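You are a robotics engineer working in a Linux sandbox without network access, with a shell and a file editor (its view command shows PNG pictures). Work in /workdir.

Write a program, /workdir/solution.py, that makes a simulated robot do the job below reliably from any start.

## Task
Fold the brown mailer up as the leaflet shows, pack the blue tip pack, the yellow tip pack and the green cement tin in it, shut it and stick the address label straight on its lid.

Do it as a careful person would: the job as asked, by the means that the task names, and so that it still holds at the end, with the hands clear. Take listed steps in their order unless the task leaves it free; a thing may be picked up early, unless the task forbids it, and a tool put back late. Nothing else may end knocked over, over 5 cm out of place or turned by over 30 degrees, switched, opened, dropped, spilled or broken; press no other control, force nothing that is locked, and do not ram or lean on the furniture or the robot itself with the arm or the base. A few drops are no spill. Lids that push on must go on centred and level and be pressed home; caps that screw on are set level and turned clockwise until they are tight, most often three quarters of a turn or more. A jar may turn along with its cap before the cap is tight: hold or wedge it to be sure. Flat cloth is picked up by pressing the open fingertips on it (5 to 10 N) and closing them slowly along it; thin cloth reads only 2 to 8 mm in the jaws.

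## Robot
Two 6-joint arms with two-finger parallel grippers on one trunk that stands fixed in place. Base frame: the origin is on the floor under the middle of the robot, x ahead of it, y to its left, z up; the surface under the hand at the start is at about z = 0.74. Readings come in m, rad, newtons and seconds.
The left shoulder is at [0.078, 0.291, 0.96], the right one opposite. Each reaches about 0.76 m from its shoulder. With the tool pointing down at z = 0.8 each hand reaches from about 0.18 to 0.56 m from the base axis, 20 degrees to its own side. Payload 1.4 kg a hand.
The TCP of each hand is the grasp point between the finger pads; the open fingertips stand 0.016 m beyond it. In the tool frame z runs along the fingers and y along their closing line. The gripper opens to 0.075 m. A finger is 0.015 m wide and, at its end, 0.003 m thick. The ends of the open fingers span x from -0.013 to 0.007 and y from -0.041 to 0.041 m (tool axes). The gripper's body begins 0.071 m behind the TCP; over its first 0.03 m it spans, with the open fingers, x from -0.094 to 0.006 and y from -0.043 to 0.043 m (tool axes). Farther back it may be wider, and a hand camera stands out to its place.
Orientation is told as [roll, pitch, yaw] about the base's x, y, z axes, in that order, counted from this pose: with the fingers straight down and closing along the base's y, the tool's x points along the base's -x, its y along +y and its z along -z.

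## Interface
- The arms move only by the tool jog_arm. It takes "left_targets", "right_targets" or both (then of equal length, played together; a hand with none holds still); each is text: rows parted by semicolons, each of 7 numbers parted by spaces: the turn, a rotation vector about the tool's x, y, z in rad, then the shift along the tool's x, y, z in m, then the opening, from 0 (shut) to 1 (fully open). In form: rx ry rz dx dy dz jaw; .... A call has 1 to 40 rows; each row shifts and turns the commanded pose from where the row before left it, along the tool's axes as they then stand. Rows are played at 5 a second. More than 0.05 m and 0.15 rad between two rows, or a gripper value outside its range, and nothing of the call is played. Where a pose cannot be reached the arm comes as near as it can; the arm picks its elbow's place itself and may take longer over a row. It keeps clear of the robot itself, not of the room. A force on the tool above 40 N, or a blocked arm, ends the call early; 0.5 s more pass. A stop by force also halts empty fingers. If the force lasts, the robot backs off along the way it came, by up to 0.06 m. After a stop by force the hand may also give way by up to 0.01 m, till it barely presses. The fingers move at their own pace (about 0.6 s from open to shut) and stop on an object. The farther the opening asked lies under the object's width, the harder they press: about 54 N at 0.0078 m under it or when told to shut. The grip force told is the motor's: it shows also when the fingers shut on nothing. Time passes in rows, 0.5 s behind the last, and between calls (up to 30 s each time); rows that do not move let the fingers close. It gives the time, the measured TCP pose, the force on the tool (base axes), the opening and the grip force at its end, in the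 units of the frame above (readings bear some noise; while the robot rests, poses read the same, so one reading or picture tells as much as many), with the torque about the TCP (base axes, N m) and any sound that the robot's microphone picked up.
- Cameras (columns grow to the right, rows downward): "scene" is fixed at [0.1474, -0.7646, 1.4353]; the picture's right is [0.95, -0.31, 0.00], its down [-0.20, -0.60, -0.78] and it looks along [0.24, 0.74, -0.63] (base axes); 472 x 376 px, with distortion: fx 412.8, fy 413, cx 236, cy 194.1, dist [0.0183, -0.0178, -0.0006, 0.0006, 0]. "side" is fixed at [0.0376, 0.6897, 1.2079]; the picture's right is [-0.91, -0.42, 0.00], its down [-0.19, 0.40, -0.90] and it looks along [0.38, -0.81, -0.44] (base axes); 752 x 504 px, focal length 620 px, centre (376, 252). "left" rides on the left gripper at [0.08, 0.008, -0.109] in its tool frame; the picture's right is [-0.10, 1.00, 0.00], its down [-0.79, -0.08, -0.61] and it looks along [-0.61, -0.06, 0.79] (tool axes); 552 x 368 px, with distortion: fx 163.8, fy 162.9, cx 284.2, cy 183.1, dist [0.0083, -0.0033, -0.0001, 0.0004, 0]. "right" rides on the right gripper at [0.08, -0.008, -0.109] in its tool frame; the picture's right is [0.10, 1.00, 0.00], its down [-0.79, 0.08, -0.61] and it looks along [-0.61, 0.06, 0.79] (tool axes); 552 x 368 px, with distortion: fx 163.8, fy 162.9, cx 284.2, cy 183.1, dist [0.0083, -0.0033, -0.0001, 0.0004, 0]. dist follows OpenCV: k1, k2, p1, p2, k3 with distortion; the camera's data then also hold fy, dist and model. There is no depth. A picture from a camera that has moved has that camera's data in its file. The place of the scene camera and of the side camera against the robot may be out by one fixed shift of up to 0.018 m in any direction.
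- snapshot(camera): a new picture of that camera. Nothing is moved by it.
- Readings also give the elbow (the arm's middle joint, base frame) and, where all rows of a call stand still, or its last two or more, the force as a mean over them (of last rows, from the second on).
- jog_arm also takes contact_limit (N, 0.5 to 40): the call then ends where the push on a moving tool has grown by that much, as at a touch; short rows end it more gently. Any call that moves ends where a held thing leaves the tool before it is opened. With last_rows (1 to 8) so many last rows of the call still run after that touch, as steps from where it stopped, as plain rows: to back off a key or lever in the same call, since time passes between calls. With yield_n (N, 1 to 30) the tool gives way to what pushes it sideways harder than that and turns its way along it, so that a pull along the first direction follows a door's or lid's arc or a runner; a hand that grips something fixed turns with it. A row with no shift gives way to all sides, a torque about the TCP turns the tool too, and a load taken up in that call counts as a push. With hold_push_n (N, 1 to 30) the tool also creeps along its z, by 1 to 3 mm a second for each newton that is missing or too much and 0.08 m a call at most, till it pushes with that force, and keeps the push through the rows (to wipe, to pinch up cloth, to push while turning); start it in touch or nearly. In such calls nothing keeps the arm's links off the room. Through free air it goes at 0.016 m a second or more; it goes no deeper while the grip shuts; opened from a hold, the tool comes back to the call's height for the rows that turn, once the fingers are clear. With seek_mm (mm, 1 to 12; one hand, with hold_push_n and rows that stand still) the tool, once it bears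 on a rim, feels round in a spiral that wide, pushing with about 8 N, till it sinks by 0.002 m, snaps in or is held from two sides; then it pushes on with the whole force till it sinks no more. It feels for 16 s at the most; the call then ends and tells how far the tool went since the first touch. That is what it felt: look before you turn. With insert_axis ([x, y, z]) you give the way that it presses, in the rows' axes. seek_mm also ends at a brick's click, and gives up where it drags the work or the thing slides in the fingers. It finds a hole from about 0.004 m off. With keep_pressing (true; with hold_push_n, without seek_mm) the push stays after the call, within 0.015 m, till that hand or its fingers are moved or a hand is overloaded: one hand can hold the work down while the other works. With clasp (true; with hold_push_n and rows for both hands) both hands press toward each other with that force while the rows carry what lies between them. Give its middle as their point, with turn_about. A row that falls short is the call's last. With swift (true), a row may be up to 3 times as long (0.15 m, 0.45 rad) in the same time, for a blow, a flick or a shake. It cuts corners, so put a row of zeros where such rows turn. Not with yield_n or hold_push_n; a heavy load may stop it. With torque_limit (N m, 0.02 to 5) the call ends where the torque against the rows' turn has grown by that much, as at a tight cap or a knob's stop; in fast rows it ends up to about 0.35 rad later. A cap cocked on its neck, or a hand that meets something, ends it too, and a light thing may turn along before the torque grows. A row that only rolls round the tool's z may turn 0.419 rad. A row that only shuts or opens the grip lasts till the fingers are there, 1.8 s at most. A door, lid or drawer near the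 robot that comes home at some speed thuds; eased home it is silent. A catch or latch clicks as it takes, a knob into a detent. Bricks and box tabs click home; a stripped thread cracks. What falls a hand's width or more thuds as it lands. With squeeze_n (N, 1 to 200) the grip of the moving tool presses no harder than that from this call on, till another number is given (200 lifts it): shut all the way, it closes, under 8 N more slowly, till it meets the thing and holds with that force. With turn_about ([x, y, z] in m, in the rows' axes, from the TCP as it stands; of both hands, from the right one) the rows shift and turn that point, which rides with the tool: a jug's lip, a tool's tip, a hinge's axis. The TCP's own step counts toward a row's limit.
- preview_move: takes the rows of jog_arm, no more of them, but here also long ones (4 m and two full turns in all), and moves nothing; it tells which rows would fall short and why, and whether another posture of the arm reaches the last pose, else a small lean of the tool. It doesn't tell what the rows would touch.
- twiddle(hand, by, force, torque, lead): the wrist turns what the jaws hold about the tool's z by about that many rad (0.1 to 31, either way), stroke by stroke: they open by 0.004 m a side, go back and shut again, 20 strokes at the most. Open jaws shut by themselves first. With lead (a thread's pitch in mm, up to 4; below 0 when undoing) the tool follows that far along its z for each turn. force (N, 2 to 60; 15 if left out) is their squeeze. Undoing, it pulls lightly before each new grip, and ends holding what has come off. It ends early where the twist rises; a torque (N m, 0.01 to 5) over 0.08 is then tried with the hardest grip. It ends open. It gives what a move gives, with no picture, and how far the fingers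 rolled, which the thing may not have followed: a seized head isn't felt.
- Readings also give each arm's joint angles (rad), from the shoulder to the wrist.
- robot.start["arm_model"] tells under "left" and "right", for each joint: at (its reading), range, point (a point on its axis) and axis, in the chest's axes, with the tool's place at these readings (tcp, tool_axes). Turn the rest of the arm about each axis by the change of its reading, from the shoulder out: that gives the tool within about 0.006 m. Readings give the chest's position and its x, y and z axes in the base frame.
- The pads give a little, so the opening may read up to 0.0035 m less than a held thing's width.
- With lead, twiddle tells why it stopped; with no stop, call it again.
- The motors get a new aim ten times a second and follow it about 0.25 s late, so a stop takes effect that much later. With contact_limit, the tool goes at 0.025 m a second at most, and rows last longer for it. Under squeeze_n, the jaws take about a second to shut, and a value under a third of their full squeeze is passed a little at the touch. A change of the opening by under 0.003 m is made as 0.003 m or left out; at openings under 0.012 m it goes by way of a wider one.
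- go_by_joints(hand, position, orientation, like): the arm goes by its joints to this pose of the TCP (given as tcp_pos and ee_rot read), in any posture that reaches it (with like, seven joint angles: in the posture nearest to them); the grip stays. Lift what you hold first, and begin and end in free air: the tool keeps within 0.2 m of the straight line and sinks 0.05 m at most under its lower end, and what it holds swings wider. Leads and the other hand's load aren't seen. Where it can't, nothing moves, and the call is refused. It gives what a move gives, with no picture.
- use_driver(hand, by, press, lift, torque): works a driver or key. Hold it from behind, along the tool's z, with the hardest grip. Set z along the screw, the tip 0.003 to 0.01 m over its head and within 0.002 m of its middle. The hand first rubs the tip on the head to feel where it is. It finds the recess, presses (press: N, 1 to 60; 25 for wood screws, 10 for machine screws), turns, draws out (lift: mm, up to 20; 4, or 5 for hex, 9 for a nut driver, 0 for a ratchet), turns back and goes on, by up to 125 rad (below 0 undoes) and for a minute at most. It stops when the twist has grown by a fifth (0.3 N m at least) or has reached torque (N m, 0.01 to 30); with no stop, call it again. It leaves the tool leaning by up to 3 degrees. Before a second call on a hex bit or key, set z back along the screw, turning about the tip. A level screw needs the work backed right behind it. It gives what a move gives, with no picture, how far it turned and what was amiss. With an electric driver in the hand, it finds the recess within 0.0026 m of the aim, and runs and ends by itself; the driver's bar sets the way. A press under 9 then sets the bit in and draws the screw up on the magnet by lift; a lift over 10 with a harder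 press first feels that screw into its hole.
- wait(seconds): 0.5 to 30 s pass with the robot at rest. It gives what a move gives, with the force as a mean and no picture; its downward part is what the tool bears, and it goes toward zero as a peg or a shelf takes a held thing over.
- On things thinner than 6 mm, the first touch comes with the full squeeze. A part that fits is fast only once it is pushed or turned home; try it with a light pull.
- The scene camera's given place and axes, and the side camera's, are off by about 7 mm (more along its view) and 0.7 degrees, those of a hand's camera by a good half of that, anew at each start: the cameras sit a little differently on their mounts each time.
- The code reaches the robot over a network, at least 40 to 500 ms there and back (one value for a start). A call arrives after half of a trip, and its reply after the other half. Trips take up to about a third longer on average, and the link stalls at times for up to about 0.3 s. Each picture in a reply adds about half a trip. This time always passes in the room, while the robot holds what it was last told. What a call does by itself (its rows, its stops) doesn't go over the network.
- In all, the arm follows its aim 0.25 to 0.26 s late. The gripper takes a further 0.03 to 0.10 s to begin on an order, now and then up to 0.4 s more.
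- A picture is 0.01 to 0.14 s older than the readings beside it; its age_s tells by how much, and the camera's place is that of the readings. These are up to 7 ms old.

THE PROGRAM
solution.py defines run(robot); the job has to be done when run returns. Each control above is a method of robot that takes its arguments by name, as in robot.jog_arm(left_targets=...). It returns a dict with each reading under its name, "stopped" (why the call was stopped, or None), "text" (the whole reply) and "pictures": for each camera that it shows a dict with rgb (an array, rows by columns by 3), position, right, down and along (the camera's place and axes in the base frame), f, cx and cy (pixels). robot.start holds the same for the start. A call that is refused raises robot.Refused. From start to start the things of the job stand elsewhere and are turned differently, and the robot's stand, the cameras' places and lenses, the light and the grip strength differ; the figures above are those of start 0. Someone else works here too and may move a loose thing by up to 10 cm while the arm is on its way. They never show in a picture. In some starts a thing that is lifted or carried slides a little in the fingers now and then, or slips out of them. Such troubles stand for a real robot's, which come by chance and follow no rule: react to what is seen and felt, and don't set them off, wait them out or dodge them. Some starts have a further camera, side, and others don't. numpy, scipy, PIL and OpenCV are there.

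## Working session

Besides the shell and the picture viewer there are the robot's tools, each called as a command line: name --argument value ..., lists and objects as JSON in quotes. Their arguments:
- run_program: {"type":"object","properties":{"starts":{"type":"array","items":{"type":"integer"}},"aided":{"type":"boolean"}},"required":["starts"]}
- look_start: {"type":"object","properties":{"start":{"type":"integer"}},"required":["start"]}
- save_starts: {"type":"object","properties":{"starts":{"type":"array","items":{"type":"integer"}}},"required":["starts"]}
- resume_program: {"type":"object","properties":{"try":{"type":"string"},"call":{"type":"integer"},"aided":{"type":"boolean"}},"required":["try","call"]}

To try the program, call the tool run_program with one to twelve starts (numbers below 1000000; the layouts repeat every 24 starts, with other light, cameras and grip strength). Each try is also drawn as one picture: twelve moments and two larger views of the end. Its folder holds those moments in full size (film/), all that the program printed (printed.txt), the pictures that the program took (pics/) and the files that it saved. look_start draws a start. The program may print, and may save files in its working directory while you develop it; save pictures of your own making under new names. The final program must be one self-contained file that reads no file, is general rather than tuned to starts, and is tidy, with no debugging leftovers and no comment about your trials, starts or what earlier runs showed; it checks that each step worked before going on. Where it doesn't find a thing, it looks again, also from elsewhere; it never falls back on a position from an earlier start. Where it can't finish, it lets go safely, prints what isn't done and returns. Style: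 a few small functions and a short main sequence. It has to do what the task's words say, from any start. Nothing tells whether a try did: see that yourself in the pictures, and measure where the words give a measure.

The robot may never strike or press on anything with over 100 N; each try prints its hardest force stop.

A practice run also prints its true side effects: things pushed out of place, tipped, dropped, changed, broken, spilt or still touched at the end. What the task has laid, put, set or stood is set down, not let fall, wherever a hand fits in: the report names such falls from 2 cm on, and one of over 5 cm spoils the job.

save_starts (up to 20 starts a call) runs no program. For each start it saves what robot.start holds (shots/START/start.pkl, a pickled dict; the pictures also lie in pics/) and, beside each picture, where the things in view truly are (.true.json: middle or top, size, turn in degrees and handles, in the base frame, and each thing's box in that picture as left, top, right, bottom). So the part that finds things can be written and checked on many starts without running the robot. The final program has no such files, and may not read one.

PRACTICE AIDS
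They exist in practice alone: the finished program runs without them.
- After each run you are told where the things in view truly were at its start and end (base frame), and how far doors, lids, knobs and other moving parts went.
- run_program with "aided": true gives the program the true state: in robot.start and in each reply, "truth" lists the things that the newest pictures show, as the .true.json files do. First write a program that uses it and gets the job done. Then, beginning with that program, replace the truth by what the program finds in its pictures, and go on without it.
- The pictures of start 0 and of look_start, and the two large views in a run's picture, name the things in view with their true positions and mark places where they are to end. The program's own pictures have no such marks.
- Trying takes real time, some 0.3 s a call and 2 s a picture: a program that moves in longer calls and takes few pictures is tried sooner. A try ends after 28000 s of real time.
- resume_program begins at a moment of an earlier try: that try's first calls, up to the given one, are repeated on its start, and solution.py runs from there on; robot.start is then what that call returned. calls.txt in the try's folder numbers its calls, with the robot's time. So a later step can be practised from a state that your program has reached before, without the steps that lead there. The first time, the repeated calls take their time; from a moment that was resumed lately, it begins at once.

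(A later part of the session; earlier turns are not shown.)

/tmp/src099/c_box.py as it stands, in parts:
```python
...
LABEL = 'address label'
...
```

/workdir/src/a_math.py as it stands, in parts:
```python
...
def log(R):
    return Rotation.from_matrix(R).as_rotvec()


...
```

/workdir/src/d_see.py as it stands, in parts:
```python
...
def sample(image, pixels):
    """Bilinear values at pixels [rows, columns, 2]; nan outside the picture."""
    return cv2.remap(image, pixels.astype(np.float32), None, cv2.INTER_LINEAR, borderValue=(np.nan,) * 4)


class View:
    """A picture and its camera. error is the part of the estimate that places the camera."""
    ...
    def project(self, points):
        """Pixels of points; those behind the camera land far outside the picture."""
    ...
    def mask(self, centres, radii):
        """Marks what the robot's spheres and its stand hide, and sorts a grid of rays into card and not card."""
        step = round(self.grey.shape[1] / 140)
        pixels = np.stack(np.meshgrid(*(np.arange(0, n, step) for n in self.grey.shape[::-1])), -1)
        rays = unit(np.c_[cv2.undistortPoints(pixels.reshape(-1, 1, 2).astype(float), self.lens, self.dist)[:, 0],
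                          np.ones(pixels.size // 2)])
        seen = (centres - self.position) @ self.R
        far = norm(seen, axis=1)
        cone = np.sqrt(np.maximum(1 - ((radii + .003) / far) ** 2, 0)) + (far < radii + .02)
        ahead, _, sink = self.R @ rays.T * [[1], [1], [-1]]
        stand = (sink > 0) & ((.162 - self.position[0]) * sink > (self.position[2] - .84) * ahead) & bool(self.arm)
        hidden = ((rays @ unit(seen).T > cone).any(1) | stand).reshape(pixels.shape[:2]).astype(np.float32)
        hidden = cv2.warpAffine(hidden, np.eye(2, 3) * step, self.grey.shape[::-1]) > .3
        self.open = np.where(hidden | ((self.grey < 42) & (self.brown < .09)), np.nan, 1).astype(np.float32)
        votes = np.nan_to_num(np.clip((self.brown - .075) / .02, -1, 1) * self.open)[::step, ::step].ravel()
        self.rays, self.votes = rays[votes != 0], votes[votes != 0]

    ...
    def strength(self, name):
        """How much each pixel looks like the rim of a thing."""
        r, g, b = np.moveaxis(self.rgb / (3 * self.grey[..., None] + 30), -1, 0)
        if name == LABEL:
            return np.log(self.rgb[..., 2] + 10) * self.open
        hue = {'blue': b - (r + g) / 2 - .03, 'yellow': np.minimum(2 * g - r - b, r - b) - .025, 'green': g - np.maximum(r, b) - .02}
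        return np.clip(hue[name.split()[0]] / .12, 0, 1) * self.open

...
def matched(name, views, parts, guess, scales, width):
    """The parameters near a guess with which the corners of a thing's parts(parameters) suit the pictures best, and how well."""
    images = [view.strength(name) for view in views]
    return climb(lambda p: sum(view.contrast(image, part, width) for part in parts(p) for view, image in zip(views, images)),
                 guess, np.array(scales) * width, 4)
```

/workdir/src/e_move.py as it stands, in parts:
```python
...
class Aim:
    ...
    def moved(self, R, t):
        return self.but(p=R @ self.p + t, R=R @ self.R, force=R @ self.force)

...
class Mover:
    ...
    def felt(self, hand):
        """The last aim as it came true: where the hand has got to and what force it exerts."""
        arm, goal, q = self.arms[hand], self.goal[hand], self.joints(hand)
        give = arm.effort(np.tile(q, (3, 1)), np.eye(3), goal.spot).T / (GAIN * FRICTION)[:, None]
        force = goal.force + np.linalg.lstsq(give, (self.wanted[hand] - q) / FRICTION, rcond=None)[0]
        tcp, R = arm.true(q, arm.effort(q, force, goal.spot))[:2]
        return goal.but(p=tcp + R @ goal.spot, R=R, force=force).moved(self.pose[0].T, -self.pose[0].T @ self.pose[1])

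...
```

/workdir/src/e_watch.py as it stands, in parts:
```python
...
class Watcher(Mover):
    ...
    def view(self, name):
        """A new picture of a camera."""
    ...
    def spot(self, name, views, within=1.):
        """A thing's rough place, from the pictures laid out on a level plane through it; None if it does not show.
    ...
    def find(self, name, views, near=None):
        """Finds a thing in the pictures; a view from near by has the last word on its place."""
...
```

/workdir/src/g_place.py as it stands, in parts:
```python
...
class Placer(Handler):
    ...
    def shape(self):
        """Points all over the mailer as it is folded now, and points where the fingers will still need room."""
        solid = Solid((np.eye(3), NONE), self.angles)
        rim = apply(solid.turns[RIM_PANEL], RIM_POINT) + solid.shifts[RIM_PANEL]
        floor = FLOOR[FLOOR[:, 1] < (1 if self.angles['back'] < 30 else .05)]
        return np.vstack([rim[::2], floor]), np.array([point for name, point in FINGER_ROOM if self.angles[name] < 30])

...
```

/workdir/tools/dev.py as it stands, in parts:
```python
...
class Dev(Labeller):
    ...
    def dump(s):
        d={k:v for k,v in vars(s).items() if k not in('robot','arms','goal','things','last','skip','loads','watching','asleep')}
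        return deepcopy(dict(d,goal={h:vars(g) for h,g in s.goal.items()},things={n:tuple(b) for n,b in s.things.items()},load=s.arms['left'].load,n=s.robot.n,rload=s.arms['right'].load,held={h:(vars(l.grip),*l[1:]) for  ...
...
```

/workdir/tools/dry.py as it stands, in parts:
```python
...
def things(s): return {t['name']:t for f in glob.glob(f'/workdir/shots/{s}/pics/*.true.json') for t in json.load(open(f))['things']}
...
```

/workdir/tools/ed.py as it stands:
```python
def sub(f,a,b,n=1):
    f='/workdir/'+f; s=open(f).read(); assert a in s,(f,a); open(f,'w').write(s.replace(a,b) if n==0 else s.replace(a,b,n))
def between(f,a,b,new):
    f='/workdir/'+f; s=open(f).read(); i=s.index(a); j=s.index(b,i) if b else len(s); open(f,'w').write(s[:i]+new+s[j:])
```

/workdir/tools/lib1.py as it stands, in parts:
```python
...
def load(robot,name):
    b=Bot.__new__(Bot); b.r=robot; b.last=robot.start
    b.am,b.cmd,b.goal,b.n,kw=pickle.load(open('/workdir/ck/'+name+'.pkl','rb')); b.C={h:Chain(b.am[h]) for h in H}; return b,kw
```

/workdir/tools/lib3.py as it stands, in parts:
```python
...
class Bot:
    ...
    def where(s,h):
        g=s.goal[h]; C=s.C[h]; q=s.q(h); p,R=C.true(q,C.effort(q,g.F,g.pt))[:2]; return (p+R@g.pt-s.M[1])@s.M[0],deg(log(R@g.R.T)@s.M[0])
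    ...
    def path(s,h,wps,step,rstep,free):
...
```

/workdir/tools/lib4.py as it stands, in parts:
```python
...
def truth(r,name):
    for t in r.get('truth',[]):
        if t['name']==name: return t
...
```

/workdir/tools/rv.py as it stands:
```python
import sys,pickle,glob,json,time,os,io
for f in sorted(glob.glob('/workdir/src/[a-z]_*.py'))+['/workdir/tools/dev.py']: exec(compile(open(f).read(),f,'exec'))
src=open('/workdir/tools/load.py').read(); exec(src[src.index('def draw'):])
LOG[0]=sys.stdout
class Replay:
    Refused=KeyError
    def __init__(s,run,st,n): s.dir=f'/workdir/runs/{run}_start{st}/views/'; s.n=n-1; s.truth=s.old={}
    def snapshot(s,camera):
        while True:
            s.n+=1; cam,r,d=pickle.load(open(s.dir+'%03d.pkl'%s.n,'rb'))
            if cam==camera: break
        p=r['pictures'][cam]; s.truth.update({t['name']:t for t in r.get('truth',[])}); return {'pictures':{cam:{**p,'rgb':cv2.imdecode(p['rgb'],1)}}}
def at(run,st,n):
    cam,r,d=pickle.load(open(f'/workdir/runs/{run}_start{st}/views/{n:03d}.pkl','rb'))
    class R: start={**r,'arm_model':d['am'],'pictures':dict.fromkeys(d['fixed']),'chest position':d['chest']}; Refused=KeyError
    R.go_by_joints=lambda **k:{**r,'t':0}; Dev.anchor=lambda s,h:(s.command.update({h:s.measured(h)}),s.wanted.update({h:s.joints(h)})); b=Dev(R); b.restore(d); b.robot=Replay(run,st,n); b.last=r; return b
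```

```bash
cd /workdir && cat > /tmp/t.py <<'E'
exec(open('/workdir/tools/rv.py').read())
def sightcall(run,st):
    """call number of the near view of the label"""
    L=open(f'runs/{run}_start{st}/log.txt').read().split('\n')
    n=[int(l.split()[1]) for l in L if l.startswith('  snap') and 'lifted' in l]
    if not n: return None
    for k in range(n[0]-1,n[0]-12,-1):
        f=f'runs/{run}_start{st}/views/{k:03d}.pkl'
        if os.path.exists(f) and pickle.load(open(f,'rb'))[0]=='right': return k
if __name__=='__main__':
  rows=[]
  for run,st in ('152',120),('152',117),('138',96):
    k=sightcall(run,st); b=at(run,st,k); views=[b.view('right'),b.view('scene')]
    b.spot(LABEL,views,.15); print(run,st,k,b.score)
    for v in views: b.spot(LABEL,[v],.15); print('  ',v.name,b.score)
    c=b.things[LABEL].centre; g=np.arange(-50,51)[:,None,None]*.002*U+np.arange(-50,51)[:,None]*.002*V+c
    t=[]
    for v in views:
        rgb=np.nan_to_num(sample(v.rgb,v.project(g))); s=sample(v.strength(LABEL),v.project(g))
        im=np.dstack([np.nan_to_num((s-2.5)*80)]*3); im[np.isnan(s)]=(255,0,0)
        t+=[rgb,im]
    rows.append(np.hstack(t))
  cv2.imwrite('v/m.png',cv2.resize(np.clip(np.vstack(rows),0,255).astype(np.uint8)[...,::-1],None,fx=2.4,fy=2.4))
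E
python3 /tmp/t.py
```

```text
152 120 667 0.3505789576855495
   right 0.1691062581991588
   scene 0.33420147884758256
152 117 644 0.4590521633174881
   right 0.425311651452413
   scene 0.3858771588643698
138 96 731 0.5650521569003916
   right 0.6101636044730997
   scene 0.2121947926044463
```

View /workdir/v/m.png

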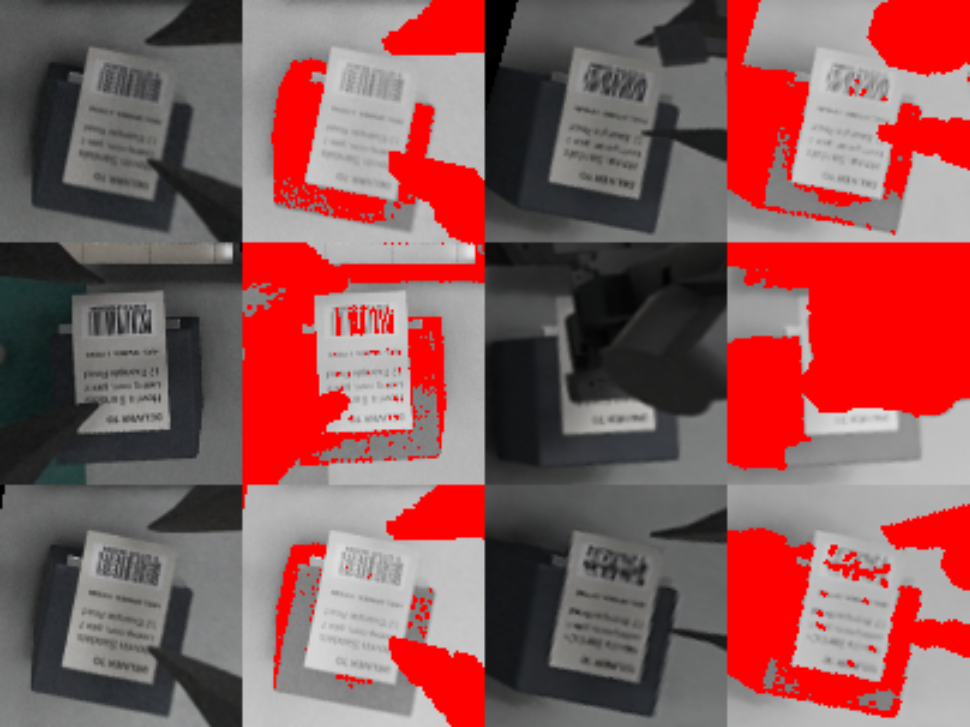

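```bash
cd /workdir && cat > /tmp/e.py <<'E'
from ed import *
sub('src/d_see.py','''        hidden = cv2.warpAffine(hidden, np.eye(2, 3) * step, self.grey.shape[::-1]) > .3
        self.open = np.where(hidden | ((self.grey < 42) & (self.brown < .09)), np.nan, 1).astype(np.float32)
''','''        self.free = np.where(cv2.warpAffine(hidden, np.eye(2, 3) * step, self.grey.shape[::-1]) > .3, np.nan, 1).astype(np.float32)
        self.open = np.where((self.grey < 42) & (self.brown < .09), np.nan, self.free).astype(np.float32)
''')
sub('src/d_see.py','''            return np.log(self.rgb[..., 2] + 10) * self.open
''','''            return np.log(np.maximum(self.rgb[..., 2], 40) + 10) * self.free
''')
E
PYTHONPATH=tools python3 /tmp/e.py
cat > /tmp/t2.py <<'E'
exec(open('/tmp/t.py').read().split("if __name__")[0])
from multiprocessing import Pool
new=View.strength
def old(s,name): return np.log(s.rgb[...,2]+10)*s.open if name==LABEL else new(s,name)
def cam(run,st,k):
    f=f'runs/{run}_start{st}/views/{k:03d}.pkl'
    return os.path.exists(f) and pickle.load(open(f,'rb'))[0]
def one(a):
    run,st=a; LOG[0]=io.StringIO(); out=[]
    k=sightcall(run,st)
    if not k: return None
    L=open(f'runs/{run}_start{st}/log.txt').read().split('\n')
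    up=[int(l.split()[1]) for l in L if l.startswith('  snap') and ' up ' in l]
    for f in old,new:
        View.strength=f; r=[]
        b=at(run,st,k); views=[b.view('right'),b.view('scene')]; t=b.robot.truth.get(LABEL)
        try: b.find(LABEL,views,views[0])
        except Failed: pass
        th=b.things[LABEL]; e=(th.centre-t['centre'])[:2]-b.off[:2] if t else np.zeros(2)
        r+=[b.score,*(e*1e3),(th.yaw-t['yaw']-b.off[2]) if t else 0]
        if up and cam(run,st,up[0]+1)=='right':
            b=at(run,st,up[0]+1); b.spot(LABEL,[b.view('right')],.01); r.append(b.score)
            k2=next((j for j in range(up[0]+2,up[0]+22) if [cam(run,st,j+i) for i in range(3)]==['left','scene','side'] and j>up[0]+6),None)
            if k2:
                b=at(run,st,k2); b.arms['right'].load=b.arms['right'].load[:0]; hand=b.felt('right').moved(*b.pose)
                views=[b.view(n) for n in ('left','scene','side')]; b.spot(LABEL,views,.01); r.append(b.score); fits=[]
                for slip in [0,-.004,-12],[0,-.004,0],[0,-.004,12]:
                    for width in .005,.0025,.0015: slip,score=matched(LABEL,views,partial(hanging,hand),slip,[1,1,600],width)
                    fits.append((score-15*abs(slip[2]),slip))
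                sc,slip=max(fits,key=lambda f:f[0]); r+=[*(slip*[1e3,1e3,1]),sc]
        out.append(r+[np.nan]*(10-len(r)))
    return run,st,np.array(out)
if __name__=='__main__':
    jobs=[tuple(os.path.basename(d).split('_start')) for r in ('138','139','140','152','157') for d in sorted(glob.glob(f'runs/{r}_start*'))]
    res=[r for r in Pool(os.cpu_count()).map(one,jobs) if r]; pickle.dump(res,open('/tmp/res.pkl','wb'))
    A=np.array([r[2] for r in res]); print(len(A))
    for i,n in enumerate('score ex ey eyaw taken1 taken2 sx sz spin sc'.split()):
        print(n,*('%s min %.2f mean %.2f sd %.2f max %.2f |'%(w,np.nanmin(A[:,j,i]),np.nanmean(A[:,j,i]),np.nanstd(A[:,j,i]),np.nanmax(A[:,j,i])) for j,w in enumerate(('old','new'))),'maxdiff %.2f'%np.nanmax(abs(A[:,0,i]-A[:,1,i])))
    for r in res:
        if (abs(r[2][0]-r[2][1])[[1,2,3,6,7,8]]>1.6).any(): print(r[0],r[1],r[2][0].round(1),r[2][1].round(1))
E
nproc; time OMP_NUM_THREADS=1 python3 /tmp/t2.py
```

```text
2
55
score old min 0.35 mean 0.81 sd 0.11 max 0.97 | new min 0.69 mean 0.88 sd 0.06 max 1.01 | maxdiff 0.41
ex old min -2.73 mean 1.79 sd 1.91 max 5.81 | new min -3.17 mean 0.48 sd 1.43 max 3.29 | maxdiff 5.44
ey old min -2.78 mean -0.24 sd 1.02 max 1.58 | new min -1.77 mean -0.29 sd 0.74 max 1.32 | maxdiff 2.94
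eyaw old min -1.26 mean -0.09 sd 0.72 max 1.77 | new min -0.69 mean 0.09 sd 0.38 max 0.96 | maxdiff 1.81
taken1 old min -0.02 mean 0.14 sd 0.08 max 0.30 | new min -0.10 mean 0.04 sd 0.07 max 0.20 | maxdiff 0.35
taken2 old min 0.04 mean 0.13 sd 0.05 max 0.23 | new min 0.04 mean 0.12 sd 0.05 max 0.25 | maxdiff 0.19
sx old min -3.88 mean -0.39 sd 1.80 max 4.94 | new min -3.88 mean -0.42 sd 1.81 max 4.88 | maxdiff 1.06
sz old min -7.75 mean -3.92 sd 2.08 max 0.69 | new min -7.75 mean -3.69 sd 2.76 max 8.75 | maxdiff 10.62
spin old min -1.61 mean 0.08 sd 0.73 max 1.65 | new min -1.69 mean 0.10 sd 0.82 max 2.66 | maxdiff 1.39
sc old min 998.64 mean 1846.82 sd 467.51 max 3458.83 | new min 1003.88 mean 1969.59 sd 487.53 max 3282.75 | maxdiff 840.77
138 91 [   0.9    1.5   -0.6    0.3    0.1    0.1   -2.2   -2.1   -0.  2096.8] [   0.9   -0.1   -0.6   -0.     0.1    0.1   -3.1   -2.1    0.7 2188.2]
138 99 [   0.9    3.1   -0.7   -0.5    0.1    0.     1.7   -4.2   -0.6 2373. ] [   0.9    1.4   -0.7   -0.7    0.1    0.2    1.7   -4.2   -0.6 2680.5]
139 104 [   0.8    3.3   -2.3   -1.1    0.2    0.2   -1.6   -5.8   -1.  1877. ] [   0.8    1.5   -1.3    0.     0.     0.2   -1.5   -6.2   -1.7 1841.9]
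139 105 [   0.8    2.5   -0.7   -0.9    0.1    0.2   -1.7   -5.5   -0.  1583.3] [   0.9    0.3    0.1    0.     0.     0.1   -1.8   -4.8    0.2 1968.8]
139 107 [   0.8    1.9   -0.7    0.1    0.2    0.2   -0.8   -3.3    1.3 1697. ] [   0.9    0.2   -1.2    0.    -0.     0.1   -0.8   -3.2    1.5 1678.3]
139 109 [   0.8    5.6   -0.9   -0.8    0.3    0.2   -0.3   -5.    -1.3 2761.5] [   0.9    0.9    0.5    0.2   -0.1    0.1   -0.6   -6.3   -1.  3084.9]
139 110 [   0.9    3.6    1.4    1.     0.     0.1    0.6   -5.8    0.1 1742.5] [   0.9    1.9    0.5    0.8    0.1    0.1    0.6   -5.9    0.3 1619. ]
139 113 [   0.8    2.9   -1.7   -0.5    0.2    0.1   -1.8   -0.4    1.4 1590.2] [   0.9    0.6   -1.5    0.5    0.     0.1   -1.7   -0.8    1.9 2431. ]
140 128 [   0.9    2.    -0.9   -0.7    0.2    0.1   -1.8   -5.     0.  1935.5] [   0.9    0.3    0.2    0.1   -0.     0.1   -1.9   -5.1    0.  2001.5]
140 129 [   0.8    1.2   -0.1   -0.5    0.3    0.1   -0.7   -6.1    0.8 1312.6] [   0.9   -0.6   -0.3   -0.2   -0.     0.1   -0.8   -7.8    0.6 1672. ]
140 130 [   0.8    4.7    1.1    0.3    0.2    0.1   -0.1   -1.6    0.6 1796.6] [   0.9    2.7    1.1    0.3   -0.     0.2   -0.1   -1.2    0.6 2187.7]
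140 131 [   0.8    1.8   -0.6   -0.7    0.2    0.2    1.7   -4.3   -0.2 1371.8] [   0.9   -0.4   -0.6   -0.1   -0.1    0.1    1.9   -3.4   -0.8 1720.7]
152 114 [   0.8   -0.2    1.6    1.    -0.     0.2   -0.1   -3.1   -1.1 1727.3] [   0.9   -1.8    1.3    0.1    0.1    0.2   -0.9   -3.1   -0.7 2069.1]
152 116 [   0.9    2.    -0.4    0.5    0.1    0.1   -0.    -2.6   -0.1 2156.6] [   0.9   -0.6   -0.9    0.7   -0.     0.1   -0.4   -1.9    0.4 2160.1]
152 118 [   0.8    5.8    0.5    1.5    0.3    0.1   -1.4   -7.1    0.5 1734.4] [   0.9    0.4   -0.9   -0.4    0.     0.    -1.4   -4.6    1.9 2476.8]
152 120 [  0.4   0.6   1.3   1.2   0.    0.1  -1.8  -6.    0.8 998.6] [   0.8    1.9   -0.    -0.     0.2    0.1   -1.1   -7.7    0.3 1016.2]
152 122 [   0.9    1.8    0.4    0.1    0.1    0.1   -2.6   -1.4   -0.2 1260.9] [   0.9    0.2    0.1    0.6    0.1    0.1   -2.6   -0.9   -0.  1378.1]
157 146 [   0.8    0.8   -0.3   -0.     0.2    0.2   -0.4   -1.9    1.6 1093.3] [   0.9   -0.3   -0.6    0.5    0.1    0.1   -1.3    8.7    2.7 1834.3]
157 152 [   0.9    5.4   -2.8   -0.4    0.     0.1   -3.9   -6.6   -1.  1767.8] [   0.9    0.4    0.2    0.3   -0.1    0.3   -3.9   -6.6   -1.  1764.9]
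157 153 [   0.8    1.5   -0.6   -0.9    0.2    0.2   -2.2   -1.8    0.9 2365.6] [   0.9   -0.3    0.1    0.1    0.     0.1   -2.1   -1.5    0.6 2320.3]
157 154 [   0.9    5.1    0.6   -0.9    0.1    0.1    0.6   -5.6   -1.3 1547. ] [   0.9    3.2   -0.2    0.4    0.     0.2    0.2   -5.2   -0.8 1569.5]
157 156 [   0.8    1.1   -1.5   -0.6    0.1    0.1    0.2   -1.8   -1.6 1643.9] [   0.8   -0.5   -0.9   -0.3    0.     0.1   -0.2   -1.4   -1.2 1627.9]
157 157 [   0.9    2.4   -0.2   -0.9    0.3    0.2    2.    -5.8   -0.5 1411.9] [   0.9    0.7    0.    -0.3   -0.1    0.1    1.7   -4.5   -1.  1790.8]
157 164 [   0.8    2.    -0.7   -0.5    0.2    0.2    0.3   -2.3   -0.4 2327.5] [   0.9    0.2   -0.7    0.1   -0.     0.1   -0.3   -1.9    0.3 2256.1]
157 166 [   0.8    0.7   -1.1   -1.1    0.2    0.2    0.    -4.4   -0.2 1707.7] [   0.8   -0.9   -1.3    0.6    0.     0.1    0.3   -4.2   -0.4 1541.4]
real	1m16.966s
user	2m19.075s
sys	0m1.039s
```

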